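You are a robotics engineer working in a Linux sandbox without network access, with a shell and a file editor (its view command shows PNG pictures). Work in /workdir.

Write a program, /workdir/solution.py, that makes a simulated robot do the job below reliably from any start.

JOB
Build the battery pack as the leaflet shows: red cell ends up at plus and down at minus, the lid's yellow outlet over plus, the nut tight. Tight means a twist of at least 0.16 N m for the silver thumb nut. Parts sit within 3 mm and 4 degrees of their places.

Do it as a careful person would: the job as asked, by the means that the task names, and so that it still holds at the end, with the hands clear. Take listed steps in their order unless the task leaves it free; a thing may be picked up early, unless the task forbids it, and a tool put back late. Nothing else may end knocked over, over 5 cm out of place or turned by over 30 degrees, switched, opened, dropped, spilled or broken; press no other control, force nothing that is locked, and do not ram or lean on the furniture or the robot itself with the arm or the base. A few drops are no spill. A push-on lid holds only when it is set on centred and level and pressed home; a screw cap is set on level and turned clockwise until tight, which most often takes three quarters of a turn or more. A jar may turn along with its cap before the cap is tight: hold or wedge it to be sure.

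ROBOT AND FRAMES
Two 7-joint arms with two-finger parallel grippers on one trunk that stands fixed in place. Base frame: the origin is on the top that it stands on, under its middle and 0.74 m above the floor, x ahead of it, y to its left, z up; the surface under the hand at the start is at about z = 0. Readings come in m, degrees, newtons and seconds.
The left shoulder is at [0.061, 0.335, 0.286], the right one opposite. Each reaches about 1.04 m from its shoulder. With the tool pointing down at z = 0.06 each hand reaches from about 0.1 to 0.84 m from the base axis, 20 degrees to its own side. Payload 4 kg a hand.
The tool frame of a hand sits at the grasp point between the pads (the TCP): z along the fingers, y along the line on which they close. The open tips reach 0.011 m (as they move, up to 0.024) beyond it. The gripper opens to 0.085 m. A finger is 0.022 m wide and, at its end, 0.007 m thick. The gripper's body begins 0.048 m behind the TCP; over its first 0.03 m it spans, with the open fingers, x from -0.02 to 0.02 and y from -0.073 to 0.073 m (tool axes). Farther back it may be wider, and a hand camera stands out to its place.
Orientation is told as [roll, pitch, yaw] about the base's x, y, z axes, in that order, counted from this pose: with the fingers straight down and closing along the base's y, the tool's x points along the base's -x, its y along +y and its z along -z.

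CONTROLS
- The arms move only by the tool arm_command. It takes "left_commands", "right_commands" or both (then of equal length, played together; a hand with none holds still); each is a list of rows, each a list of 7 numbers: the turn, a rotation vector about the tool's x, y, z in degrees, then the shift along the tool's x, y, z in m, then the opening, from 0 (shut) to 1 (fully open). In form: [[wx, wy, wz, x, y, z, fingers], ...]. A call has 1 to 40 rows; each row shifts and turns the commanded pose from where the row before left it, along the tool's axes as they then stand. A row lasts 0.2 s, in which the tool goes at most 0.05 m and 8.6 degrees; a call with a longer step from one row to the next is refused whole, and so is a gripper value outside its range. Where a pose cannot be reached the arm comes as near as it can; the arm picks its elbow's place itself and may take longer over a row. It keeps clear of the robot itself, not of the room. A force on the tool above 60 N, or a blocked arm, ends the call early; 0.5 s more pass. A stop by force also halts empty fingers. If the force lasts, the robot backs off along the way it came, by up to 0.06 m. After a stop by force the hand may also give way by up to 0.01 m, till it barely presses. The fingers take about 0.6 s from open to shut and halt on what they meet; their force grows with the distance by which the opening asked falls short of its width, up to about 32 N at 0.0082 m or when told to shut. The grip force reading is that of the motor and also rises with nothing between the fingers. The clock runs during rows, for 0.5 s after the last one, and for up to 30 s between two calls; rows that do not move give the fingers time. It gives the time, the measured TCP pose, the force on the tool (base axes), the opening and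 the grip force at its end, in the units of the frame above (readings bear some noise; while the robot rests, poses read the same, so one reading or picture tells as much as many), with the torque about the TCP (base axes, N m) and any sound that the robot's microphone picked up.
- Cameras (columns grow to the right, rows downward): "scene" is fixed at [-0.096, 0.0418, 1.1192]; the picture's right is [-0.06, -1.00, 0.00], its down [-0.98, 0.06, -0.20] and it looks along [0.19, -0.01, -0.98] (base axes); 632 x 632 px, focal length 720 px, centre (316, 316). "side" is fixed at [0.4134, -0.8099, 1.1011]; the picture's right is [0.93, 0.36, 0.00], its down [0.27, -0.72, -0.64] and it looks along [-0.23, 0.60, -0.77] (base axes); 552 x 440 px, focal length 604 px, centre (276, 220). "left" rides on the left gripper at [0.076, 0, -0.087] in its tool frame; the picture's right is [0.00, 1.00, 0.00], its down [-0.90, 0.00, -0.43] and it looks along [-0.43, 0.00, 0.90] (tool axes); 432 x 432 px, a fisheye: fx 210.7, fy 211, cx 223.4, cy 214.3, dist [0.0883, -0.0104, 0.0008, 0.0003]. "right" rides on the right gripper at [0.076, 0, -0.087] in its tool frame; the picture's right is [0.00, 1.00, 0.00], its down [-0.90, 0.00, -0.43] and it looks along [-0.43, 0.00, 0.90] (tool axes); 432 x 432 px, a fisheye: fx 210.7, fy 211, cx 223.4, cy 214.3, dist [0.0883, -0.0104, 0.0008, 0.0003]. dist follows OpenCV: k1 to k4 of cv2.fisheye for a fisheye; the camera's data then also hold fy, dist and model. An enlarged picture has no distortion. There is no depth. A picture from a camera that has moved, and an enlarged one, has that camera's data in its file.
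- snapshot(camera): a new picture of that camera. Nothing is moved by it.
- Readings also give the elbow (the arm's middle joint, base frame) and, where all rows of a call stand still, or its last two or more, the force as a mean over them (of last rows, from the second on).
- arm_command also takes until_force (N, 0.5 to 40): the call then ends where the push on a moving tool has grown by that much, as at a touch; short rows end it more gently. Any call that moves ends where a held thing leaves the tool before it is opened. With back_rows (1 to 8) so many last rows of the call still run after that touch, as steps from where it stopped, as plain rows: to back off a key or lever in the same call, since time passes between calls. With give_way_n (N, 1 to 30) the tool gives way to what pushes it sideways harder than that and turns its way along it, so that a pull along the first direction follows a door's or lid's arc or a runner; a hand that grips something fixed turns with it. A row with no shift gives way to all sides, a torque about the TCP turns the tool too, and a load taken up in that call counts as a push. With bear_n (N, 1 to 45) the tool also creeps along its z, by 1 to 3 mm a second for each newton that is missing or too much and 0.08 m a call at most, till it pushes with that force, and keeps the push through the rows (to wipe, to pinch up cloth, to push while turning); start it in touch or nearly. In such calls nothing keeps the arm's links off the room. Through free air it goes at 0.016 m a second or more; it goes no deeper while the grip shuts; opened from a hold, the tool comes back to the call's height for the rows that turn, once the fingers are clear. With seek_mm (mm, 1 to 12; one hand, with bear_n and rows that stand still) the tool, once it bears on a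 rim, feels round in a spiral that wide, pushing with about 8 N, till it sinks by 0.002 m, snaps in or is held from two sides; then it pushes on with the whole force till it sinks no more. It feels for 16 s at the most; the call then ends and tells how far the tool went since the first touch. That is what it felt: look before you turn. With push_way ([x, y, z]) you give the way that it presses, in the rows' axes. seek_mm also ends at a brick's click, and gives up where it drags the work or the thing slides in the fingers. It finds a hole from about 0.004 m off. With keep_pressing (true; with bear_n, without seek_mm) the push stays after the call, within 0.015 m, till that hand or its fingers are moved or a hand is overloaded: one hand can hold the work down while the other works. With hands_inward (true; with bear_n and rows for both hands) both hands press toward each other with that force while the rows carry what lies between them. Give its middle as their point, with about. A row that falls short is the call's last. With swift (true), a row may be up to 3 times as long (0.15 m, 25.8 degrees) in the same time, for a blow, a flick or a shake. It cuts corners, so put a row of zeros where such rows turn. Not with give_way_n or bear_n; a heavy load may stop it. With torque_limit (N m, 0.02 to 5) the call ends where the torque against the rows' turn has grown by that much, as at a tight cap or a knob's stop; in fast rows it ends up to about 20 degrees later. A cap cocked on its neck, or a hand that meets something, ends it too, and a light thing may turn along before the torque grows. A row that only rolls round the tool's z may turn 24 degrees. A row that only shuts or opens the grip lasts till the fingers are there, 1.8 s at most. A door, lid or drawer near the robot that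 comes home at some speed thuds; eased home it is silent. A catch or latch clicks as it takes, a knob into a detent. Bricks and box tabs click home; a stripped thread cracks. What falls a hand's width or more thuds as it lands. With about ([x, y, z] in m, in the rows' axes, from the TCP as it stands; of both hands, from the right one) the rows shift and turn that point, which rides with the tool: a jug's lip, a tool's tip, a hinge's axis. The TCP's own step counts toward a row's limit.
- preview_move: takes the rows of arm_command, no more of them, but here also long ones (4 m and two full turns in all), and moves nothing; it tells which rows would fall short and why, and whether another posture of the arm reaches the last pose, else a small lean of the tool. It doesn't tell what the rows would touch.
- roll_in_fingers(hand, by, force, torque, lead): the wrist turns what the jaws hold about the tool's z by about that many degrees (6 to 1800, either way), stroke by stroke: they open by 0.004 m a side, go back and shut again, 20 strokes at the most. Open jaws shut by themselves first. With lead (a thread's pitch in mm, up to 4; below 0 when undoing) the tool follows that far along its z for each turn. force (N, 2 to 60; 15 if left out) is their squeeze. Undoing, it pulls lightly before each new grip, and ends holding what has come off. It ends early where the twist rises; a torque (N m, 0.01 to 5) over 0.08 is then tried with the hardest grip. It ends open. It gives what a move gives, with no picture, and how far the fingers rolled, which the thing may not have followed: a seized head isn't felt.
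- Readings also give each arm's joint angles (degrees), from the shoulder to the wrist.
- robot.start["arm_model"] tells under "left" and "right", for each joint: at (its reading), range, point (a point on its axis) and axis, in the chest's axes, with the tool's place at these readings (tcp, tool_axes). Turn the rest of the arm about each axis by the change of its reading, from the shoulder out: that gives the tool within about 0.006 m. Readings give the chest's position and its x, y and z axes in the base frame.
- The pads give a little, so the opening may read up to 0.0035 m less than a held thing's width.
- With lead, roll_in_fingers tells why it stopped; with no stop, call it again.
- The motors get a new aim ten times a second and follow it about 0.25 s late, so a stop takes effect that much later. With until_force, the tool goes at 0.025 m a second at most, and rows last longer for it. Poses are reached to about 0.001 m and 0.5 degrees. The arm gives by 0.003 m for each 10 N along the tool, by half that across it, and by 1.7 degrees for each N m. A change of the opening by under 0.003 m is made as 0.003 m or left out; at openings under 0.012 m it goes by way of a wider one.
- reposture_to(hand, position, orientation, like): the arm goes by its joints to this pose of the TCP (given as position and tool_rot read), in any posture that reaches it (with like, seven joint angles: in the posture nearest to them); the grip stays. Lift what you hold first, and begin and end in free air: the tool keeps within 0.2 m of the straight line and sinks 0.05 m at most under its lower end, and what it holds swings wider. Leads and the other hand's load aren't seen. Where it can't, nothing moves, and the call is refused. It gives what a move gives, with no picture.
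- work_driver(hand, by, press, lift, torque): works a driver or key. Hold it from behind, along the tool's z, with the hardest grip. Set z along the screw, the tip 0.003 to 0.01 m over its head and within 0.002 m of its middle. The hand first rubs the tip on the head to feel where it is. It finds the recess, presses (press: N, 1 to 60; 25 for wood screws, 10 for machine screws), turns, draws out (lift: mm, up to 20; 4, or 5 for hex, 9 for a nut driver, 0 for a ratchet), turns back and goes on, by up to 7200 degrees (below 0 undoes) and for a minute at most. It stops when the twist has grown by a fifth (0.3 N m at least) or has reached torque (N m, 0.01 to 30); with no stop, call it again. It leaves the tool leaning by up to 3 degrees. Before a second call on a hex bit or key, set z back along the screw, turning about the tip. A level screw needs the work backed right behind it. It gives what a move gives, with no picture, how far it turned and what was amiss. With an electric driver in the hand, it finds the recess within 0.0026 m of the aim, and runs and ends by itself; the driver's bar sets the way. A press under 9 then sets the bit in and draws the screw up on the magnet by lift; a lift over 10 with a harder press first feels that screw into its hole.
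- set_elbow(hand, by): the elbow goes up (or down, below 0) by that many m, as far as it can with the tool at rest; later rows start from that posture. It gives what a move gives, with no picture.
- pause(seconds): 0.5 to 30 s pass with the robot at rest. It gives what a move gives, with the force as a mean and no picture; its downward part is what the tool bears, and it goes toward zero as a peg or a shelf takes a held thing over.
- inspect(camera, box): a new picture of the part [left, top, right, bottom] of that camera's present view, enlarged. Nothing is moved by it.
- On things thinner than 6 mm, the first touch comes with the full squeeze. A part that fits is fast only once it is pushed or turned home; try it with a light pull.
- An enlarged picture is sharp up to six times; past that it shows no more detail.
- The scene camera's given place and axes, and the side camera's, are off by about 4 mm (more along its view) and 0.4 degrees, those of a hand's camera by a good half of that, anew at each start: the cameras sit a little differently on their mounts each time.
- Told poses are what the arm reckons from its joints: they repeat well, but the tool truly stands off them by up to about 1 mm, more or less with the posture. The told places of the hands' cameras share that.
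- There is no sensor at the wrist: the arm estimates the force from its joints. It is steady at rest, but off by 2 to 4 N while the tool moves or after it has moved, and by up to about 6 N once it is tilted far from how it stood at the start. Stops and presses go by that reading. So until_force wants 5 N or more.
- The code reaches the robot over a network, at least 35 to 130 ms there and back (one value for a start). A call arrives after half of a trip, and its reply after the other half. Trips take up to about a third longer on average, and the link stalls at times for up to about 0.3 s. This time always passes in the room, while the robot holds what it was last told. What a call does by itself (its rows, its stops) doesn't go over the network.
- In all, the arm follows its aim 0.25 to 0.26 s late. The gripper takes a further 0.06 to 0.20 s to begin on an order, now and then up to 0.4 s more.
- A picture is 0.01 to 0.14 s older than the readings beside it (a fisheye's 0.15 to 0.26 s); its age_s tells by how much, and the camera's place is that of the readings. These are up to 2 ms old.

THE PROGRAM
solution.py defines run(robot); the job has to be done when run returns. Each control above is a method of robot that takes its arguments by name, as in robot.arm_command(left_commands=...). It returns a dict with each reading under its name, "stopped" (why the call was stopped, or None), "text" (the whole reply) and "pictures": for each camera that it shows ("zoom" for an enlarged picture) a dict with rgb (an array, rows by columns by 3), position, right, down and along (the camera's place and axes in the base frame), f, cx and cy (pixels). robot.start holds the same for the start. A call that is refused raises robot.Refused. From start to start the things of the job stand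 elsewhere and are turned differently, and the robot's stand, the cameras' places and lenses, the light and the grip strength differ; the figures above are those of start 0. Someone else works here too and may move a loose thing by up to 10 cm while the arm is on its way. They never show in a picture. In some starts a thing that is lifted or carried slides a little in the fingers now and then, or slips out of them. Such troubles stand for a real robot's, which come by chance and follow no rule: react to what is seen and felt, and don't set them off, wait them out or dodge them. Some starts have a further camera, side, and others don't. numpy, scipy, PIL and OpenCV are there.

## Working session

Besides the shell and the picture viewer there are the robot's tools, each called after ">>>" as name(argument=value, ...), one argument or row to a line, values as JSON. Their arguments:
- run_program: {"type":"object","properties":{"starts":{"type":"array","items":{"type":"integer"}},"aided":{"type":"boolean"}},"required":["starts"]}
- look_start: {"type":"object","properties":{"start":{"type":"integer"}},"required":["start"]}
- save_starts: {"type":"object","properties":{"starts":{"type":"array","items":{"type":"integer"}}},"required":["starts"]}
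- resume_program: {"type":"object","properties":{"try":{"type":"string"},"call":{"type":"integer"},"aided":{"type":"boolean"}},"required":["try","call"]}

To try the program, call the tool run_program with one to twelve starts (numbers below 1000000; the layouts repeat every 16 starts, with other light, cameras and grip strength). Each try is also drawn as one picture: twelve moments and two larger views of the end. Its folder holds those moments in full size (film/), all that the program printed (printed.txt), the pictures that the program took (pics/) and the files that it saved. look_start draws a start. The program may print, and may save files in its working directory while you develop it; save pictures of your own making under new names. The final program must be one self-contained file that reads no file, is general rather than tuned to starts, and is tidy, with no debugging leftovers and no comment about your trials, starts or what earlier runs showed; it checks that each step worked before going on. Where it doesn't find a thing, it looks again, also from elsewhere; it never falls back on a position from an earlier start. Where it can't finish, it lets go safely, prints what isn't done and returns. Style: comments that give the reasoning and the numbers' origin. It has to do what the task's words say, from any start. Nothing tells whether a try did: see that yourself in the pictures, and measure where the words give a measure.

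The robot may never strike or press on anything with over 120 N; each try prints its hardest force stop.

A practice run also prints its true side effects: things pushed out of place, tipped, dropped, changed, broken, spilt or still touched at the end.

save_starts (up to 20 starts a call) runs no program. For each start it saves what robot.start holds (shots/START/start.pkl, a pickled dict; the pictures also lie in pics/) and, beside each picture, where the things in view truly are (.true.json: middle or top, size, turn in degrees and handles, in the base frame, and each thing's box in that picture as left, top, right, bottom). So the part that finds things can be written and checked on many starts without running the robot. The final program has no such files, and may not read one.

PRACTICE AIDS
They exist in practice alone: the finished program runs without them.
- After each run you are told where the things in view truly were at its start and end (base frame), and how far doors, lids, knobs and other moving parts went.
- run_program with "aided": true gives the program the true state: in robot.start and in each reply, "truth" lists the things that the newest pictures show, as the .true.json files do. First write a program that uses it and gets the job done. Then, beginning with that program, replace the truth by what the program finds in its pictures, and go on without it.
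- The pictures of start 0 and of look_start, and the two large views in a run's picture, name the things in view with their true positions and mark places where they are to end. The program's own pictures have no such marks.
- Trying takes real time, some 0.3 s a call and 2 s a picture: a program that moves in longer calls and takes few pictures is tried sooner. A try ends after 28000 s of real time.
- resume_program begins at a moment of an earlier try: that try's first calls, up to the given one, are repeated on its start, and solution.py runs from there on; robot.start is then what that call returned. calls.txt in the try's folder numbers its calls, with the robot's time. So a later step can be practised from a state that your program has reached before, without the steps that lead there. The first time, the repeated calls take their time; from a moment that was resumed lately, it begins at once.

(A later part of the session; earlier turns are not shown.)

```bash
cd /workdir; cat dev/src/00_head.py dev/src/10_models.py dev/src/30_arm.py
```

```text
"""Build the battery pack: four cells, the spacer, the lid and the thumb nut.

Each part is found by fitting a model of it to the pictures, looked at again
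from close by, gripped, measured in the fingers and only then set in. A part
that has fallen over, or cannot be taken straight, is first set down the right
way up on a free spot. Lengths are in metres and angles in degrees; a pose is a
4 x 4 matrix, in the base frame unless it says otherwise.
"""
import dataclasses
import functools
import heapq
import itertools

import cv2
import numpy as np
from scipy.optimize import least_squares
from scipy.spatial.transform import Rotation

# ------------------------------------------------------------------ geometry

X, Y, Z = np.eye(3)
norm = np.linalg.norm
inv = np.linalg.inv


def unit(v):
    return v / (norm(v, axis=-1, keepdims=True) + 1e-12)


def turn(axis, degrees):
    """The rotation by so many degrees (one number or several) about a unit axis."""
    return Rotation.from_rotvec(np.multiply.outer(degrees, axis), degrees=True).as_matrix()


def turn_vector(rotation):
    return Rotation.from_matrix(rotation).as_rotvec(degrees=True)


def angle(a, b):
    return np.degrees(np.arctan2(norm(np.cross(a, b)), a @ b))


def swing(a, b):
    """The least rotation that takes direction a to direction b."""
    return turn(unit(np.cross(a, b)), angle(a, b))


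def wrapped(degrees):
    return (degrees + 180) % 360 - 180


def pose(place=(0, 0, 0), rotation=np.eye(3)):
    """A pose, or a stack of poses from stacks of places or rotations."""
    place, rotation = np.asarray(place, float), np.asarray(rotation, float)
    out = np.zeros(np.broadcast_shapes(place.shape[:-1], rotation.shape[:-2]) + (4, 4))
    out[..., :3, :3], out[..., :3, 3], out[..., 3, 3] = rotation, place, 1
    return out


def carried(frame, points):
    return np.asarray(points) @ frame[:3, :3].T + frame[:3, 3]


def shifted(frame, by):
    return pose(by) @ frame


def nudged(frame, step, axes=np.eye(3)):
    """The pose shifted by step[:3] and turned about its origin by step[3:], in the given axes."""
    rotation = Rotation.from_rotvec(step[..., 3:] @ axes.T, degrees=True).as_matrix()
    return pose(frame[:3, 3] + step[..., :3] @ axes.T, rotation @ frame[:3, :3])


def bearing(v):
    return np.degrees(np.arctan2(v[1], v[0]))


def apart(a, b):
    """The level distance between two poses."""
    return norm(a[:2, 3] - b[:2, 3])


def corners(low, high):
    return np.array(list(itertools.product(*zip(low, high))), float)


# -------------------------------------------------------------------- models
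# Sizes are those of the parts, as measured in enlarged pictures. A model's
# origin is the middle of its main body, and z points up in the finished pack.

COLOURS = ("red", "green", "blue", "yellow", "orange", "black", "grey", "silver", "white", "wood")

CELL_RADIUS, CELL_HALF = 0.0105, 0.035
BAR_HALF_LENGTH, BAR_HALF_WIDTH = 0.0565, 0.014   # shell, spacer and lid share one outline
HOLES = (0.042, 0.0175, -0.0175, -0.042)          # along the row, from the outer plus
SHELL_TOP, SHELL_FOOT, POST_TOP = 0.034, 0.004, 0.094
RACK_TOP, RACK_HOLES = 0.030, (-0.069, -0.023, 0.023, 0.069)
LEAFLET_LEAN = 30


def steps(half, spacing):
    """The middles of equal pieces of -half..half, each about `spacing` long."""
    count = max(1, round(2 * half / spacing))
    return ((np.arange(count) + 0.5) / count * 2 - 1) * half


def around(count):
    return turn(Z, (np.arange(count) + 0.5) * 360 / count) @ X


class Model:
    """What a thing looks like (coloured spots and edge points) and how it can lie.

    A round model is always rolled about its z till its x faces the camera, so
    that its outline runs along its +y and -y sides.
    """

    def __init__(self, name, keys, low, high, least=0.4, is_round=False, spacing=0.004, grain=0.001):
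        self.name, self.keys, self.is_round = name, keys, is_round   # keys: its telling colours
        self.least = least   # the match from which it is believed; plain things need a higher one
        self.spacing, self.grain = spacing, grain   # of its points; of the pixels it is sought in
        self.low, self.high = np.array(low), np.array(high)
        self.spots = np.empty((0, 8))    # point, normal, weight, colour
        self.edges = np.empty((0, 13))   # point, tangent, the two faces' normals, length
        self.rests = []                  # (its direction that points up, its origin's height)

    def paint(self, colour, points, normals, area):
        rows = np.empty((len(points), 8))
        rows[:, :3], rows[:, 3:6] = points, normals
        rows[:, 6:] = area / len(points), COLOURS.index(colour)
        self.spots = np.vstack([self.spots, rows])

    def trace(self, points, tangents, face, other_face, length):
        rows = np.empty((len(points), 13))
        rows[:, :3], rows[:, 3:6], rows[:, 6:9], rows[:, 9:12] = points, tangents, face, other_face
        rows[:, 12] = length / len(points)
        self.edges = np.vstack([self.edges, rows])

    def patch(self, colour, middle, u, v, normal, stress=1.0, holes=()):
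        """A rectangle middle +- u +- v, less round holes given as (x, radius)."""
        spacing = 1.5 * self.spacing
        points = np.array([middle + a * unit(u) + b * unit(v)
                           for a in steps(norm(u), spacing) for b in steps(norm(v), spacing)])
        area = 4 * norm(u) * norm(v) * stress / len(points)
        for x, radius in holes:
            points = points[np.hypot(points[:, 0] - x, points[:, 1]) > radius + 0.001]
        self.paint(colour, points, normal, area * len(points))

    def block(self, colour, middle, half, stress=1.0, holes=(), rounding=0.003):
        """A box with rounded corners; the holes run through it along z."""
        for i, j, k in ((0, 1, 2), (1, 2, 0), (2, 0, 1)):
            a, b, c = np.eye(3)[[i, j, k]]
            for side in (-1, 1):
                self.patch(colour, middle + side * half[k] * c, half[i] * a, half[j] * b,
                           side * c, stress, holes if k == 2 else ())
            if k < 2:
                along = steps(half[k] - rounding, self.spacing)
                for s, t in itertools.product((-1, 1), repeat=2):
                    line = middle + s * half[i] * a + t * half[j] * b + np.outer(along, c)
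                    self.trace(line, c, s * a, t * b, 2 * half[k])

    def rim(self, middle, radius, normal, outer=False, stress=1.0):
        """A circle in a face; an outer rim also shows from the side."""
        out = around(int(np.clip(2 * np.pi * radius / self.spacing * 1.5, 12, 24)))
        self.trace(middle + radius * out, np.cross(Z, out), normal, out if outer else normal,
                   2 * np.pi * radius * stress)

    def ring(self, colour, middle, inner, outer, normal, stress=1.0):
        self.paint(colour, middle + (inner + outer) / 2 * around(10), normal,
                   np.pi * (outer ** 2 - inner ** 2) * stress)

    def mantle(self, colour, radius, z0, z1, stress=1.0):
        """The half of a cylinder's side that faces the camera, with its outline."""
        middle, half = (z0 + z1) / 2, (z1 - z0) / 2
        out = turn(Z, np.array([-50.0, -17, 17, 50])) @ X
        for z in middle + steps(half, 0.008):
            self.paint(colour, radius * out + z * Z, out, 2.5 * radius * min(0.008, 2 * half) * stress)
        for side in (-1, 1):
            line = side * radius * Y + np.outer(middle + steps(half, self.spacing), Z)
            self.trace(line, Z, unit(side * Y + 2 * X), unit(side * Y - 2 * X), 2 * half)


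def cell_model():
    """z points to the red end, which has a 14 mm band and the smaller metal disc."""
    r, h = CELL_RADIUS, CELL_HALF
    m = Model("cell", ("green", "red"), (-r, -r, -h), (r, r, h), is_round=True)
    m.mantle("green", r, -h, h - 0.014)
    m.mantle("red", r, h - 0.014, h, stress=2)
    m.ring("red", h * Z, 0.005, r, Z, stress=2)
    m.ring("green", -h * Z, 0.008, r, -Z, stress=2)
    m.ring("silver", -h * Z, 0, 0.008, -Z, stress=0.5)
    for side, disc in ((1, 0.0043), (-1, 0.008)):
        m.rim(side * (h - 0.0005) * Z, r + 0.0001, side * Z, outer=True)
        m.rim(side * h * Z, disc, side * Z)
    out = around(20)
    m.trace((h - 0.014) * Z + r * out, np.cross(Z, out), out, out, 2 * np.pi * r)
    m.rests = [(Z, h), (-Z, h), (X, r)]
    return m


def spacer_model():
    half = np.array([BAR_HALF_LENGTH, BAR_HALF_WIDTH, 0.0055])
    m = Model("spacer", ("blue",), -half, half)
    m.block("blue", np.zeros(3), half, holes=[(x, 0.0115) for x in HOLES] + [(0, 0.003)])
    for side in (-1, 1):
        for x in HOLES:
            m.rim([x, 0, side * half[2]], 0.0117, side * Z)
        m.rim(side * half[2] * Z, 0.00315, side * Z)
    m.rests = [(Z, half[2]), (Y, half[1]), (X, half[0])]
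    return m


def lid_model():
    """x points to the yellow outlet."""
    half = np.array([BAR_HALF_LENGTH, BAR_HALF_WIDTH, 0.007])
    m = Model("lid", ("grey",), -half, half + 0.008 * Z, 0.5)
    m.block("grey", np.zeros(3), half)
    # Nothing dark shows at the outlet, nor on the white lettering.
    x, y, z = m.spots[:, :3].T
    m.spots = m.spots[(m.spots[:, 5] < 0.5) | ((x < 0.036) & ((x > -0.018) | (abs(y) > 0.004)))]
    m.block("yellow", np.array([0.047, 0, 0.011]), np.array([0.004, 0.008, 0.004]),
            stress=5, rounding=0.001)
    m.spots = m.spots[(m.spots[:, 2] < 0) | (m.spots[:, 5] > -0.5)]
    for side in (-1, 1):
        m.rim(side * half[2] * Z, 0.0032, side * Z, stress=2)
    for x in HOLES:   # the pockets for the cells, black on black
        m.rim([x, 0, -half[2]], 0.0108, -Z, stress=0.3)
    # Upside down it rests on the outlet and the far end: 8 mm over 100 mm.
    m.rests = [(Z, half[2]), (turn(Y, -4.5) @ -Z, 0.0115), (Y, half[1]), (-Y, half[1]),
               (X, half[0]), (-X, half[0])]
    return m


def nut_model():
    """A knurled disc with a boss underneath."""
    r, boss, hole = 0.0123, 0.007, 0.00325
    top, under, foot = 0.0055, -0.0045, -0.0105
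    m = Model("nut", ("silver",), (-r, -r, foot), (r, r, top), 0.7, is_round=True, spacing=0.003, grain=0.0007)
    m.ring("silver", top * Z, 0.004, 0.008, Z)
    m.ring("silver", top * Z, 0.008, r, Z)
    m.ring("black", top * Z, 0, 0.002, Z, stress=6)
    m.ring("silver", under * Z, boss, r, -Z)
    m.ring("silver", foot * Z, hole, boss, -Z)
    m.mantle("silver", r, under, top, stress=0.1)   # it mirrors its surroundings
    m.rim((top - 0.0003) * Z, r, Z, outer=True)
    m.rim(under * Z, r - 0.0002, -Z, outer=True, stress=0.5)
    m.rim(top * Z, hole, Z, stress=2)
    m.rim(foot * Z, boss, -Z)
    m.rim(foot * Z, hole, -Z, stress=2)
    # It can also lie on the edges of boss and disc together.
    m.rests = [(Z, -foot), (-Z, top), (X, r), (turn(Y, 48) @ Z, 0.0122)]
    return m


def shell_model():
    """The origin is the middle of the top face; an orange plate holds it."""
    low, high = (-BAR_HALF_LENGTH, -BAR_HALF_WIDTH, SHELL_FOOT - SHELL_TOP), (BAR_HALF_LENGTH, BAR_HALF_WIDTH, 0)
    m = Model("shell", ("orange",), low, high)
    m.patch("white", np.zeros(3), BAR_HALF_LENGTH * X, BAR_HALF_WIDTH * Y, Z,
            holes=[(x, 0.011) for x in HOLES] + [(0, 0.005)])
    for x in HOLES:   # the lower edge of the chamfer shows best
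        m.rim([x, 0, -0.0013], 0.0108, Z)
    for side in (-1, 1):
        m.trace(side * BAR_HALF_WIDTH * Y + np.outer(steps(0.052, 0.004), X), X, -side * Y, -side * Y, 0.1)
        m.trace(side * BAR_HALF_LENGTH * X + np.outer(steps(0.010, 0.004), Y), Y, -side * X, -side * X, 0.02)
        m.patch("orange", [side * 0.069, 0, low[2]], 0.006 * X, 0.012 * Y, Z)
        m.patch("orange", [0, side * 0.021, low[2]], 0.06 * X, 0.003 * Y, Z, stress=0.5)
    m.rests = [(Z, SHELL_TOP)]
    return m


def rack_model():
    half = np.array([0.09, 0.022, RACK_TOP / 2])
    m = Model("rack", ("wood",), -half, half, 0.55, spacing=0.005)
    m.block("wood", np.zeros(3), half, holes=[(x, 0.012) for x in RACK_HOLES])
    for x in RACK_HOLES:
        m.rim([x, 0, half[2]], 0.011, Z)
    m.rests = [(Z, half[2])]
    return m


def leaflet_model():
    """The origin is the middle of the printed face; what props it up lies behind, in -z."""
    half = np.array([0.21, 0.1485, 0.0005])
    m = Model("leaflet", ("white",), (-0.21, -0.1485, -0.16), half, spacing=0.015, grain=0.004)
    m.patch("white", np.zeros(3), half[0] * X, half[1] * Y, Z, stress=0.05)
    for side in (-1, 1):   # the margins are blank
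        m.patch("white", side * 0.205 * X, 0.004 * X, half[1] * Y, Z)
        m.trace(side * half[0] * X + np.outer(steps(half[1], 0.012), Y), Y, Z, unit(side * X - 9 * Z), 0.3)
    m.patch("white", -0.144 * Y, half[0] * X, 0.004 * Y, Z)
    m.trace(-half[1] * Y + np.outer(steps(half[0], 0.012), X), X, Z, unit(-Y - 9 * Z), 0.6)
    m.rests = [(turn(X, LEAFLET_LEAN - 90) @ Z, 0.132)]
    return m


CELL, SPACER, LID, NUT = cell_model(), spacer_model(), lid_model(), nut_model()
SHELL, RACK, LEAFLET = shell_model(), rack_model(), leaflet_model()
OUTLET = Model("outlet", ("yellow",), (0, 0, 0), (0.008, 0.016, 0.008))


@dataclasses.dataclass(eq=False)
class Thing:
    model: Model
    pose: np.ndarray
    match: float = 1.0    # how well its picture agreed with the model, 0 to 1
    floor: float = -1.0   # the height under which a hole hides it

    @property
    def place(self):
        return self.pose[:3, 3]

    @property
    def up(self):
        """Its own direction that now points up."""
        return self.pose[2, :3]


# ---------------------------------------------------------------------- arms

FINGERS_DOWN = np.diag([-1.0, 1, -1])
FULL_OPENING = 0.085
PAD_HALF = 0.011           # half the width of a finger
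WRIST = 0.31               # from the TCP back to the wrist's middle, as in the arm's model
UPPER_ARM, FOREARM = 0.42, 0.315
CARRY_HEIGHT = 0.108       # hand and load travel above the post, the highest thing on the mat
LIFTS = (0, 0.03, 0.07, 0.12, 0.2)   # extra height for a way that would dip or pass too near something


class Setback(Exception):
    """A try at a step has come to nothing; the step is taken up anew."""


def tip_length(width):
    """How far the fingertips reach beyond the TCP at this opening."""
    return np.interp(width, [0, 0.03, 0.045, 0.065, 0.085], [0.024, 0.023, 0.0215, 0.0175, 0.011])


def finger_boxes(width):
    """Tip, finger and links of either side, as (low, high) corners in the tool frame."""
    gap, tip = width / 2, tip_length(width)
    boxes = [((-PAD_HALF, gap, tip - 0.007), (PAD_HALF, gap + 0.0075, tip)),
             ((-PAD_HALF, gap, tip - 0.037), (PAD_HALF, gap + 0.015, tip - 0.007)),
             ((-0.0195, gap + 0.002, -0.048), (0.0195, gap + 0.031, tip - 0.033))]
    return boxes + [((x0, -y0, z0), (x1, -y1, z1)) for (x0, y0, z0), (x1, y1, z1) in boxes]


BODY_BOXES = [((-0.020, -0.068, -0.100), (0.020, 0.068, -0.048)),    # palm and knuckles
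              ((-0.038, -0.040, -0.170), (0.038, 0.040, -0.080)),    # motor
              ((0.040, -0.016, -0.122), (0.096, 0.016, -0.080)),     # camera
              ((-0.056, -0.020, -0.122), (-0.030, 0.020, -0.083)),   # its plug
              ((0.030, -0.046, -0.168), (0.075, 0.046, -0.142)),     # the wrist's sensor
              ((-0.042, -0.042, -0.360), (0.042, 0.042, -0.170))]    # wrist


def skin(box, spacing, margin):
    """Points on a box's faces, each with the distance that it is to keep from things."""
    lines = [np.linspace(a, b, 2 + int(abs(b - a) / spacing)) for a, b in zip(*box)]
    points = np.array(list(itertools.product(*lines)))
    points = points[(np.isclose(points, box[0]) | np.isclose(points, box[1])).any(1)]
    return np.c_[points, np.full(len(points), margin)]


BODY_SKIN = np.vstack([skin(box, 0.022, 0.005) for box in BODY_BOXES])


@functools.cache
def hand_skin(width):
    return np.vstack([skin(box, 0.009, 0.0005) for box in finger_boxes(width)] + [BODY_SKIN])


class Room:
    """What is in the way: boxes and upright cylinders, each as (pose, low, high, is round)."""

    def __init__(self, solids):
        low, high = (np.array([solid[i] for solid in solids], float) for i in (1, 2))
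        self.inverse = inv(np.array([solid[0] for solid in solids]) @ pose((low + high) / 2))
        self.half = (high - low)[:, :, None] / 2
        self.is_round = np.array([solid[3] for solid in solids])

    def distance(self, points):
        """Each point's distance from the nearest solid; below 0 inside."""
        local = self.inverse[:, :3, :3] @ points.T + self.inverse[:, :3, 3:]
        radial = np.hypot(local[self.is_round, 0], local[self.is_round, 1])
        local[self.is_round, 0], local[self.is_round, 1] = radial, 0
        excess = abs(local) - self.half
        return (norm(np.maximum(excess, 0), axis=1) + np.minimum(excess.max(1), 0)).min(0)

    def clearance(self, tool, outline):
        """The room to spare round the outline at this pose of the tool; below 0 where it does not fit."""
        points = carried(tool, outline[:, :3])
        if np.any(points[:, 2] < outline[:, 3]):
            return -1.0
        return (self.distance(points) - outline[:, 3]).min()


def lowest(tool, outline):
    return carried(tool, outline[:, :3])[:, 2].min()


def solid(thing):
    return thing.pose, thing.model.low, thing.model.high, thing.model.is_round


def tool_pose(place, yaw, lean=np.zeros(3)):
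    """Fingers down, turned by `yaw`, then leaned by a level rotation vector."""
    return pose(place, Rotation.from_rotvec(lean, degrees=True).as_matrix() @ turn(Z, yaw) @ FINGERS_DOWN)


def yaw_of(tool):
    upright = tool[:3, :3] @ FINGERS_DOWN
    return np.degrees(np.arctan2(upright[1, 0] - upright[0, 1], upright[0, 0] + upright[1, 1]))


def straight(start, end, stride=0.03):
    """Poses from start to end, the short way, no further apart than a row may go."""
    step = np.r_[end[:3, 3] - start[:3, 3], turn_vector(end[:3, :3] @ start[:3, :3].T)]
    count = int(max(norm(step[:3]) / stride, norm(step[3:]) / 8)) + 1
    return list(nudged(start, np.outer(np.arange(1, count + 1) / count, step)))


class Arm:
    """One arm, with the pose that it was last told (`aim`) and what it holds (`load`)."""

    def __init__(self, rig, side):
        self.rig, self.side = rig, side
        start = rig.robot.start
        self.shoulder = np.add(start["chest position"], start["arm_model"][side]["point"][1])
        self.joint_ends = np.array(start["arm_model"][side]["range"])[:, 1]
        way = 1 if side == "right" else -1   # the joints about a link's length turn the other way on the left
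        self.signs = np.array([way, 1, -way, 1, -way, 1, -way])
        self.aim, self.opening, self.ordered = self.tool, FULL_OPENING, FULL_OPENING
        self.load = None    # a Thing, with its pose in the tool frame
        self.shell = None   # the shell as this arm reckons it, once it has looked
        self.camera = Camera(rig.robot, side, self.blinds, self)

    def reading(self, name):
        return np.array(self.rig.readings[f"{self.side}_{name}"], float)

    @property
    def tool(self):
        rotation = Rotation.from_euler("xyz", self.reading("tool_rot"), degrees=True).as_matrix()
        return pose(self.reading("position"), rotation @ FINGERS_DOWN)

    def blinds(self):
        """The corners of the parts of the hand that its camera sees."""
        boxes = finger_boxes(float(self.reading("grip_width"))) + [((-0.02, -0.068, -0.078), (0.02, 0.068, -0.048))]
        return [carried(self.tool, corners(*box)) for box in boxes]

    def outline(self):
        """Points on the hand and its load, in the tool frame."""
        points = hand_skin(round(self.opening, 3))
        return np.vstack([points, load_skin(self.load)]) if self.load else points

    def solids(self):
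        """The links and the hand, with 3 cm or so to spare."""
        joints = self.shoulder, self.reading("elbow"), carried(self.tool, -WRIST * Z)
        links = [(pose(a, resting(unit(b - a)).T), (-0.08, -0.08, -0.08), (0.08, 0.08, norm(b - a) + 0.08), True)
                 for a, b in zip(joints, joints[1:])]
        return links + [(self.tool, (-0.085, -0.1, -WRIST), (0.125, 0.1, 0.05), False)]

    # What the arm can reach. The links' small sideways offsets are left out,
    # which puts the tool off by some 6 mm; the robot works out the exact angles.

    def posture(self, tool):
        """The joint angles for this pose, with the elbow as high as it goes."""
        wrist = carried(tool, -WRIST * Z) - self.shoulder
        bend = np.arccos(np.clip((wrist @ wrist - UPPER_ARM ** 2 - FOREARM ** 2) / (2 * UPPER_ARM * FOREARM), -1, 1))
        pitch = np.radians(angle(Z, wrist)) - np.arctan2(FOREARM * np.sin(bend), UPPER_ARM + FOREARM * np.cos(bend))
        hand = (turn(Z, bearing(wrist)) @ turn(Y, np.degrees(pitch + bend))).T @ tool[:3, :3]
        way = np.copysign(1, hand[0, 2])   # the wrist can bend either way; this one twists the forearm less
        return self.signs * [bearing(wrist), np.degrees(pitch), 0, np.degrees(bend), bearing(way * hand[:, 2]),
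                             way * angle(Z, hand[:, 2]), bearing(way * hand[2] * [1, -1, 0])]

    def tools_at(self, joints):
        """The tool's pose for each row of joint angles."""
        rotation, place = np.eye(3), self.shoulder
        for angles, axis, length in zip((joints * self.signs).T, (Z, Y) * 4, (0, UPPER_ARM, 0, FOREARM, 0, 0, WRIST)):
            rotation = rotation @ turn(axis, angles)
            place = place + length * rotation[:, :, 2]
        return pose(place, rotation @ turn(Z, 180))

    def twist(self, tool):
        """How far the last joint is turned anticlockwise from having the camera face away from the shoulder."""
        return -(self.posture(tool) * self.signs)[6]

    def strain(self, tool):
        """A cost for nearing the joints' ends or a straight wrist; infinite beyond the ends."""
        wrist = carried(tool, -WRIST * Z) - self.shoulder
        if not 0.25 < norm(wrist) < 0.728 or norm(wrist[:2]) < 0.12:
            return np.inf
        *_, bend, twist = joints = abs(self.posture(tool))
        if np.any(joints > self.joint_ends - [20, 5, 5, 0, 5, 5, 10]):
            return np.inf
        return (twist / 125) ** 4 + max(0, 0.28 - norm(wrist), norm(wrist) - 0.69) * 30 + max(0, 2 - bend / 10)

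    def rows(self, path):
        path = [self.aim, *path]
        moves = [inv(a) @ b for a, b in zip(path, path[1:])]
        order = self.ordered / FULL_OPENING
        return {f"{self.side}_commands": [[*map(float, turn_vector(move[:3, :3])), *map(float, move[:3, 3]), order]
                                          for move in moves]}

    def can_reach(self, tool):
        """Whether the robot knows a posture for this pose that is clear of itself."""
        text = self.rig.robot.preview_move(**self.rows([tool]))["text"]
        return "every row is in reach" in text or "another posture of the arm reaches" in text

    def hover(self, tool, room, outline):
        """The pose above this one at which the hand may travel."""
        above = shifted(tool, max(0, CARRY_HEIGHT - lowest(tool, outline)) * Z)
        while room.clearance(above, outline) < 0.006 and above[2, 3] < 0.4:
            above = shifted(above, 0.015 * Z)
        return above

    def is_free(self, start, joints, goal, rooms, outline):
        """Whether the hand stays high and clear as all joints turn evenly from these angles to the goal's."""
        if self.strain(goal) == np.inf:
            return False
        count = 2 + int(abs(self.posture(goal) - joints).max() / 3)
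        path = self.tools_at(np.linspace(joints, self.posture(goal), count))
        path[:, :3, 3] += np.outer(np.linspace(1, 0, count), start[:3, 3] - path[0, :3, 3])
        # A hand that is too near something already may still leave.
        margins = [min(0.003, room.clearance(start, outline) - 0.003) for room in rooms]
        return all(lowest(tool, outline) > CARRY_HEIGHT - 0.006
                   and all(room.clearance(tool, outline) > margin for room, margin in zip(rooms, margins))
                   for tool in path)

    # Moving.

    def act(self, end, control, **arguments):
        """Makes one call that is to end at this pose, and returns why it was stopped, or None."""
        stopped = self.rig.call(control, **arguments)
        self.aim = self.tool if stopped else end
        if self.load and self.reading("grip_width") < self.opening - 0.005:
            name, self.load = self.load.model.name, None
            raise Setback(f"the {name} slipped out of the fingers")
        return stopped

    def follow(self, path, **options):
        for first in range(0, len(path), 40):
            leg = path[first:first + 40]
            stopped = self.act(leg[-1], "arm_command", **self.rows(leg), **options)
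            if stopped:
                return stopped
        return None

    def move(self, path):
        """Follows a path through free air and comes to rest at its end."""
        end = path[-1]
        for _ in range(3):
            # The arm lags by 0.25 s and the pictures by as much again.
            stopped = self.follow(path + [end] * 3)
            if stopped:
                raise Setback(f"the {self.side} arm was stopped: {stopped}")
            error = np.r_[self.tool[:3, 3] - end[:3, 3], turn_vector(self.tool[:3, :3] @ end[:3, :3].T)]
            if norm(error[:3]) < 0.0012 and norm(error[3:]) < 0.8:
                # Part of the error is chance and part has crept into the aim.
                self.aim = nudged(end, error / 2)
                return
            self.aim = self.tool
            if norm(error[:3]) > 0.02:
                break
            path = straight(self.aim, end)
        raise Setback(f"the {self.side} arm did not reach its goal")

    def swing_to(self, goal):
        """Goes by the joints, which unlike long rows keeps the elbow up; tells whether the robot agreed."""
        angles = Rotation.from_matrix(goal[:3, :3] @ FINGERS_DOWN).as_euler("xyz", degrees=True)
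        try:
            stopped = self.act(goal, "reposture_to", hand=self.side, position=goal[:3, 3].tolist(),
                               orientation=angles.tolist(), like=self.posture(goal).tolist())
        except self.rig.robot.Refused:
            return False
        if stopped:
            raise Setback(f"the {self.side} arm was stopped: {stopped}")
        return True

    def travel(self, goal, room):
        """Goes to a pose in free air, with as little lift as will do; tells whether there was a way."""
        outline = self.outline()
        rooms = [room] + [Room(arm.solids()) for arm in self.rig.arms if arm is not self]
        if self.strain(goal) == np.inf or rooms[1].clearance(goal, outline) < 0:
            return False
        base = self.hover(self.aim, room, outline)
        for lift in LIFTS:
            start = shifted(base, np.clip(0.4 - base[2, 3], 0, lift) * Z)
            if start[2, 3] > self.aim[2, 3] + 0.002:
                if lift and self.strain(start) == np.inf:
                    start = self.aim
                else:
                    self.move(straight(self.aim, start, 0.02))
            end = shifted(goal, lift * Z)
            if self.is_free(start, self.reading("joint angles"), end, rooms, outline) and self.swing_to(end):
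                self.move(straight(end, goal))
                return True
        return False

    def rise(self, room):
        self.move(straight(self.aim, self.hover(self.aim, room, self.outline()), 0.02))

    def lower(self, goal, force=9):
        """Goes down to the goal, gently, or till it meets something; tells whether it did meet."""
        met = self.follow(straight(self.aim, goal, 0.01), until_force=force) is not None
        if met:   # the aim stays on the way down
            self.aim = shifted(goal, (self.tool[2, 3] - goal[2, 3]) * Z)
        return met

    def set_fingers(self, width):
        if width > 0:
            self.load = None
        self.opening = self.ordered = min(width, FULL_OPENING)
        self.follow([self.aim] * 3)

    def grip(self, width):
        """Shuts the fingers; tells whether they stopped on something of that width."""
        self.set_fingers(0)
        self.opening = width
        return -0.004 < self.reading("grip_width") - width < 0.002


def load_skin(load):
    points = skin((load.model.low, load.model.high), 0.02, 0.0)
    return np.c_[carried(load.pose, points[:, :3]), points[:, 3]]


class Rig:
    """The robot, with its latest readings."""

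    def __init__(self, robot):
        self.robot, self.readings = robot, robot.start
        self.arms = [Arm(self, "right"), Arm(self, "left")]
        self.cameras = [Camera(robot, name, self.blinds) for name in ("scene", "side")
                        if name in robot.start["pictures"]]

    def blinds(self):
        """The corners of boxes that lie within the arms' links."""
        cube, boxes = corners([-0.03] * 3, [0.03] * 3), []
        for arm in self.arms:
            joints = [arm.shoulder * [1, 1, 0], arm.shoulder, arm.reading("elbow"),
                      *carried(arm.tool, [-WRIST * Z, -0.06 * Z])]
            boxes += [np.vstack([a + cube, b + cube]) for a, b in zip(joints, joints[1:])]
        return boxes

    def call(self, control, **arguments):
        self.readings = getattr(self.robot, control)(**arguments)
        return self.readings["stopped"]
```

```bash
cd /workdir; cat dev/src/40_bench.py dev/src/50_plan.py
```

```text
# --------------------------------------------------------------------- bench

PARTS = (CELL, SPACER, LID, NUT)
THREAD = 0.006   # the nut is set on this far above its seat; the pitch is 1 mm

# Where each part ends, in the shell's frame, whose x points to the outer plus.
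SEATS = [Thing(CELL, pose([x, 0, 0.009], resting(Z if k % 2 == 0 else -Z)), floor=SHELL_TOP)
         for k, x in enumerate(HOLES)]
SEATS += [Thing(SPACER, pose(0.0275 * Z)), Thing(LID, pose(0.045 * Z)), Thing(NUT, pose(0.0625 * Z))]

# The robot's own foot, the plate on it, its pole and the arms' bases.
ROBOT_SOLIDS = [(np.eye(4), (-0.052, -0.052, 0), (0.052, 0.052, 0.09), True),
                (np.eye(4), (-0.09, -0.02, 0.085), (0.08, 0.02, 0.106), False),
                (np.eye(4), (-0.03, -0.03, 0), (0.03, 0.03, 0.6), True),
                (pose([0.06, 0.33, 0]), (-0.06, -0.06, 0), (0.06, 0.06, 0.35), True),
                (pose([0.06, -0.33, 0]), (-0.06, -0.06, 0), (0.06, 0.06, 0.35), True)]


def seated_at(seat, shell):
    return Thing(seat.model, shell.pose @ seat.pose, floor=seat.floor)


class Bench:
    """What is believed to be where."""

    def __init__(self):
        self.shell, self.rack, self.leaflets = None, None, []
        self.loose = []     # parts that are not yet in the pack, with their matches as weights
        self.filled = []    # seats
        self.mirages = []   # matches that a closer look did not bear out
        self.stalls = 0     # tries since a seat was last filled
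        self.random = np.random.default_rng(0)

    def whim(self):
        """A chance cost that grows while nothing comes of the tries, so that they differ."""
        return 3 * max(0, self.stalls - 2) * self.random.random()

    def due(self):
        """The kind of part that goes in next, in the leaflet's order."""
        return next((model for model in PARTS if self.open_seats(model)), None)

    def open_seats(self, model):
        return [seat for seat in SEATS if seat.model is model and seat not in self.filled]

    def candidates(self, model):
        """As many of the best matches as there are parts missing."""
        things = sorted((thing for thing in self.loose if thing.model is model), key=lambda t: -t.match)
        return things[:len(self.open_seats(model))]

    def is_complete(self):
        return bool(self.rack and self.leaflets) and all(
            len(self.candidates(model)) == len(self.open_seats(model)) for model in PARTS)

    def room(self, without=None):
        things = [self.rack, *self.leaflets, *itertools.chain(*map(self.candidates, PARTS))]
        solids = list(ROBOT_SOLIDS)
        if self.shell:
            things += [self.shell] + [seated_at(seat, self.shell) for seat in self.filled]
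            foot = pose(-SHELL_TOP * Z) @ self.shell.pose
            solids += [(foot, (-0.078, -0.026, 0), (0.078, 0.026, SHELL_FOOT), False),   # the plate
                       (foot, (-0.061, -0.019, 0), (0.061, 0.019, 0.012), False),        # its rim
                       (foot, (-0.005, -0.005, 0), (0.005, 0.005, POST_TOP), True)]
        if not self.leaflets:   # till one is seen, it may stand anywhere beyond the work
            front = self.shell.place[0] + 0.2 if self.shell else 0.45
            solids.append((np.eye(4), (front + 0.05, -2, 0), (2, 2, 0.27), False))
        return Room(solids + [solid(thing) for thing in things if thing and thing is not without])

    def supports(self):
        """What a part may lie on or stand in: (thing, height of its top, depth of its holes)."""
        supports = [(self.shell, SHELL_TOP, 0.026)] + [(self.rack, RACK_TOP, 0.024)] * bool(self.rack)
        if len(self.filled) >= 4:
            top = 0.086 if len(self.filled) >= 6 else 0.078
            supports[0] = (self.shell, top, 0)
        return supports

    def is_plausible(self, thing, view):
        """Whether a match is in the work area and is no drawing, nor a glint on another thing."""
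        x, y = thing.place[:2] - self.shell.place[:2]
        if abs(y) > 0.5 or not -0.4 < x < 0.4:
            return False
        if thing.model is not self.due() and inside(self.shell, thing.place):   # it cannot have fallen there yet
            return False
        seated = [seated_at(seat, self.shell) for seat in self.filled]
        if any(other.model is thing.model and clash(thing, other) for other in seated):
            return False
        covers = list(self.leaflets)
        if thing.model is NUT:
            covers += [other for other in self.loose + seated if other.model is CELL]
        sight = thing.place + np.outer(np.arange(0, 0.4, 0.005), unit(view.eye - thing.place))
        return not covers or Room([solid(cover) for cover in covers]).distance(sight).min() > 0.004

    def note_leaflets(self, view):
        found = [thing for thing in detect_leaflets(view, self.shell) if thing.match > LEAFLET.least]
        self.leaflets = distinct(self.leaflets + found)

    def note(self, view, close=False):
        """Takes in and returns the parts that the view shows; what it should show and doesn't loses weight."""
        seen = []
        racks = detect(view, RACK, expected=[self.rack.place] if self.rack else [], most=0 if close else 8)
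        for rack in racks[:1]:
            whole = view.shows(carried(rack.pose, corners(RACK.low, RACK.high))).mean() > 0.8
            if rack.match > RACK.least and whole and self.is_plausible(rack, view):
                self.rack = rack
        for model in PARTS:
            if not self.open_seats(model):
                continue
            known = [thing for thing in self.loose if thing.model is model and view.shows(thing.place)[0]]
            found = detect(view, model, self.supports(), [thing.place for thing in known], most=5 if close else 10)
            for thing in found:
                if not close and any(mirage.model is model and clash(thing, mirage) for mirage in self.mirages):
                    thing.match /= 2
            found = [thing for thing in found if thing.match > model.least and self.is_plausible(thing, view)]
            for thing in known:
                thing.match *= 0.25 if close and view.shows(spine(thing)).all() else 0.75
            self.loose = [thing for thing in self.loose if thing.match > 0.25 and not any(
                thing.model is model and clash(thing, new) for new in found)] + found
            seen += found
        return seen

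    def forget(self, thing):
        self.loose = [other for other in self.loose if other is not thing]


# ------------------------------------------------------------------ planning
# A plan is one grip and the place to which it takes the part. The hand may
# lean about the line on which it closes, so one plan can turn a part by a
# quarter turn: gripped leaning one way, set down leaning the other.

LEANS = (0, 6, -6, 12, -12, 18, -18, 25, -25, 35, -35, 45, -45, 55, -55, 65, -65)
SIDE_GAP = 0.006   # between pad and part before the grip


@dataclasses.dataclass(eq=False)
class Plan:
    arm: Arm
    part: Thing
    grip: np.ndarray      # the tool's pose in the part's frame
    width: float
    up: np.ndarray        # the part's direction that is to point up
    moves_left: int       # after this one; 0 if this one seats the part
    seat: Thing = None
    place: np.ndarray = None   # where the part's origin is to go
    across: float = 0.0        # the bearing of the tool's y there

    @property
    def tool(self):
        return self.part.pose @ self.grip

    @property
    def opening(self):
        return min(self.width + 2 * SIDE_GAP, FULL_OPENING)

    @property
    def load(self):
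        return Thing(self.part.model, inv(self.grip))

    def release(self, load):
        """The tool's pose that brings the load, as it sits in the fingers, to its place."""
        rotation = resting(load.pose[:3, :3] @ self.up)
        rotation = turn(Z, self.across - bearing(rotation[:, 1])) @ rotation
        return pose(self.place - rotation @ load.place, rotation)


def seat_ups(seat):
    return [Z, -Z] if seat.model is SPACER else [seat.up]


def turns_needed(model, up, seats):
    """Quarter turns from resting with `up` up to the way that a seat takes it."""
    best = max(up @ wanted for seat in seats for wanted in seat_ups(seat))
    # A bar is too long to be gripped by its ends, so from its side it goes by way of its end.
    on_side = not model.is_round and abs(up[1]) > 0.7
    return 0 if best > 0.85 else 2 if best < -0.5 or on_side else 1


def rest_height(model, up):
    if model.is_round and abs(up[2]) < 0.5:
        return model.high[0]
    return -(corners(model.low, model.high) @ up).min()


def holds(part):
    """Ways to pinch the part: (cost, closing direction, width, point between the pads)."""
    model, size = part.model, part.model.high - part.model.low
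    if model.is_round:
        level = unit(np.cross(Z, part.up + 1e-6 * X))
        points = [(0, 0.0)]
        if model is CELL:   # near its top, if it stands, so that the fingers stay out of its hole
            points = [(0, 0.016 * np.sign(part.up[2]))] if abs(part.up[2]) > 0.7 else [(0, 0.0), (1, 0.018), (1, -0.018)]
        ways = [(cost, axis, size[0], z * Z) for cost, z in points
                for axis in turn(Z, np.arange(0.0, 180, 15)) @ level]
        ways.append((2, Z, size[2], (model.low + model.high) / 2))
    else:
        ways = [(40 * abs(x), Y, size[1], x * X) for x in (0, 0.02, -0.02, 0.04, -0.04)]
        ways += [(40 * abs(x), Z, -2 * model.low[2], x * X) for x in (0, 0.02, -0.02)]
    return [(cost + 8 * abs(axis @ part.up), axis, *rest) for cost, axis, *rest in ways if abs(axis @ part.up) < 0.35]


def shallower(grip, width, up, height):
    """The grip slid up along its pads till the fingertips clear a surface `height` under the part's origin."""
    tips = [(x, y, tip_length(width)) for x in (-PAD_HALF, PAD_HALF) for y in (-width / 2 - 0.013, width / 2 + 0.013)]
    way = up - grip[:3, 1] * (grip[:3, 1] @ up)
    return shifted(grip, max(0, 0.002 - height - (carried(grip, tips) @ up).min()) * way / (way @ up))


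def grips(part, seats):
    """All grips that get the part on, or at least elsewhere: (cost, grip, width, up, moves left)."""
    model = part.model
    turns = turns_needed(model, part.up, seats)
    underside = min(part.place[2], -(model.edges[:, :3] @ part.up).min()) if part.floor < 0 else 1.0
    for cost, axis, width, point in holds(part):
        if not model.is_round:
            ups = [up for up in (*np.eye(3), *-np.eye(3)) if abs(up @ axis) < 0.1]
        elif axis is Z:
            ups = [unit(part.up * [1, 1, 0])]
        else:
            ups = [Z, -Z, np.cross(axis, Z), np.cross(Z, axis)]
        ups = [(up, turns_needed(model, up, seats)) for up in ups]
        ups = [(up, left) for up, left in ups if left < turns or (left == turns and up @ part.up > 0.7)]
        down = unit(axis * (part.up @ axis) - part.up)
        for lean, z in zip(LEANS, turn(axis, np.array(LEANS, float)) @ down):
            for (up, left), y in itertools.product(ups, (axis, -axis)):
                end_lean = angle(z, -up)
                if end_lean > 66:
                    continue
                # The tips pass 12 mm beyond the point, or as far as the table lets them.
                grip = pose(point + (0.012 - tip_length(width)) * z, np.c_[np.cross(y, z), y, z])
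                grip = shallower(shallower(grip, width, part.up, underside), width, up, rest_height(model, up))
                x, _, depth = carried(inv(grip), point)
                hold = min(PAD_HALF - abs(x), tip_length(width) - depth)
                if hold < -0.002:
                    continue
                price = cost + (lean ** 2 + end_lean ** 2) / 900 + (abs(lean) + end_lean) / 20
                price += 800 * max(0, 0.003 - hold)
                yield price + 30 * (left + 1), grip, width, up, left + 1
                if left == 0 and model is not NUT and end_lean < 26:
                    yield price, grip, width, up, 0
                elif left == 0 and end_lean < 1:
                    # The wrist turns the nut, so it must be held straight, and
                    # high enough for the tips to stay off the lid.
                    yield price, shallower(grip, width, up, rest_height(model, up) - 0.003), width, up, 0


def cramped(clearance):
    """A cost for passing close to other things; infinite where there is no room."""
    return np.inf if clearance < 0 else 4 * max(0, 1 - clearance / 0.012) ** 2


def pose_cost(arm, tool, room, opening):
    """The cost of going down to this pose; infinite if the hand cannot."""
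    cost = arm.strain(tool) + arm.strain(shifted(tool, 0.11 * Z)) / 4
    for lift in (0, 0.025, 0.05):
        if cost < np.inf:
            cost += cramped(room.clearance(shifted(tool, lift * Z), hand_skin(round(opening, 3)))) / (1 + 80 * lift)
    return cost


def free_spots(arm, bench, room, model):
    """Points on the bare table, in easy reach and well away from everything, the best first."""
    x, y, _ = bench.shell.place
    spots = np.array([(a, b, 0.0) for a in np.arange(x - 0.16, x + 0.2, 0.02) for b in np.arange(y - 0.3, y + 0.31, 0.02)])
    space = np.minimum(room.distance(spots + 0.003 * Z), room.distance(spots + 0.09 * Z))
    radius = norm((spots - arm.shoulder)[:, :2], axis=1)
    cost = 60 * np.maximum(0, 0.11 - space) + 3 * norm(spots - bench.shell.place, axis=1) + 8 * abs(radius - 0.45)
    cost += [bench.whim() for _ in spots]
    chosen = []
    for i in np.argsort(cost):
        if (space[i] > model.high[0] + 0.03 and 0.28 < radius[i] < 0.66 and spots[i, 0] > 0.08
                and all(norm(spots[i] - spot) > 0.05 for _, spot in chosen)):
            chosen.append((cost[i], spots[i]))
    return chosen[:8]


def endings(plan, load, bench, room, spots):
    """The plan with each place to which it can take the load, as (cost, plan), the best first."""
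    arm, model = plan.arm, load.model
    if plan.moves_left:
        places = [(cost, None, spot + rest_height(model, plan.up) * Z, across)
                  for cost, spot in spots for across in range(0, 360, 30)]
    else:
        # The fingers only find room on either side of the row.
        row = bearing(arm.shell.pose[:3, 0])
        places = [(0, seat, carried(arm.shell.pose, seat.place) + THREAD * (model is NUT) * Z, row + side)
                  for seat in bench.open_seats(model) if any(up @ plan.up > 0.9 for up in seat_ups(seat))
                  for side in (range(0, 360, 30) if model is NUT else (90, -90))]
    found = []
    for cost, seat, place, across in places:
        if len(found) >= 3 and plan.moves_left and cost > found[2][0]:
            break
        ending = dataclasses.replace(plan, seat=seat, place=place, across=across)
        tool = ending.release(load)
        if seat and model is LID and (tool @ load.pose)[:3, 0] @ arm.shell.pose[:3, 0] < 0:
            continue
        if seat and model is NUT:   # leave the wrist room to turn clockwise
            cost += abs(arm.twist(tool) - 70) / 15
        cost += pose_cost(arm, tool, room, plan.opening)
        if cost < np.inf:
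            found = sorted(found + [(cost, ending)], key=lambda pair: pair[0])
    return found[:3]


def plans(part, arms, bench):
    """Plans for the part, the best first. `arms` gives a cost for each arm that may be used.

    Only the plan at the head of the queue is checked for room and given its
    ending; it then queues again with its full cost.
    """
    room, itself = bench.room(without=part), Room([solid(part)])
    spots = {arm: free_spots(arm, bench, room, part.model) for arm in arms}
    tickets, queue, tried = itertools.count(), [], 0
    for cost, *details in grips(part, bench.open_seats(part.model)):
        queue += [(cost + price + bench.whim(), next(tickets), Plan(arm, part, *details)) for arm, price in arms.items()]
    heapq.heapify(queue)
    while queue and tried < 400:
        cost, _, plan = heapq.heappop(queue)
        if plan.place is not None:
            yield plan
            continue
        cost += pose_cost(plan.arm, plan.tool, room, plan.opening)
        if cost == np.inf or itself.distance(carried(plan.tool, BODY_SKIN[:, :3])).min() < 0.004:
            continue
        tried += plan.moves_left > 0
        for price, ending in endings(plan, plan.load, bench, room, spots[plan.arm])[:2]:
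            heapq.heappush(queue, (cost + price, next(tickets), ending))


def is_feasible(plan, bench):
    """Whether there is a way from the grip to its ending, and the robot agrees with both poses."""
    arm, room = plan.arm, bench.room(without=plan.part)
    outline = np.vstack([hand_skin(round(plan.opening, 3)), load_skin(plan.load)])
    goals = plan.tool, plan.release(plan.load)
    ways = ([shifted(arm.hover(goal, room, outline), lift * Z) for goal in goals] for lift in LIFTS)
    return (any(arm.is_free(start, arm.posture(start), end, [room], outline) for start, end in ways)
            and all(map(arm.can_reach, goals)))
```

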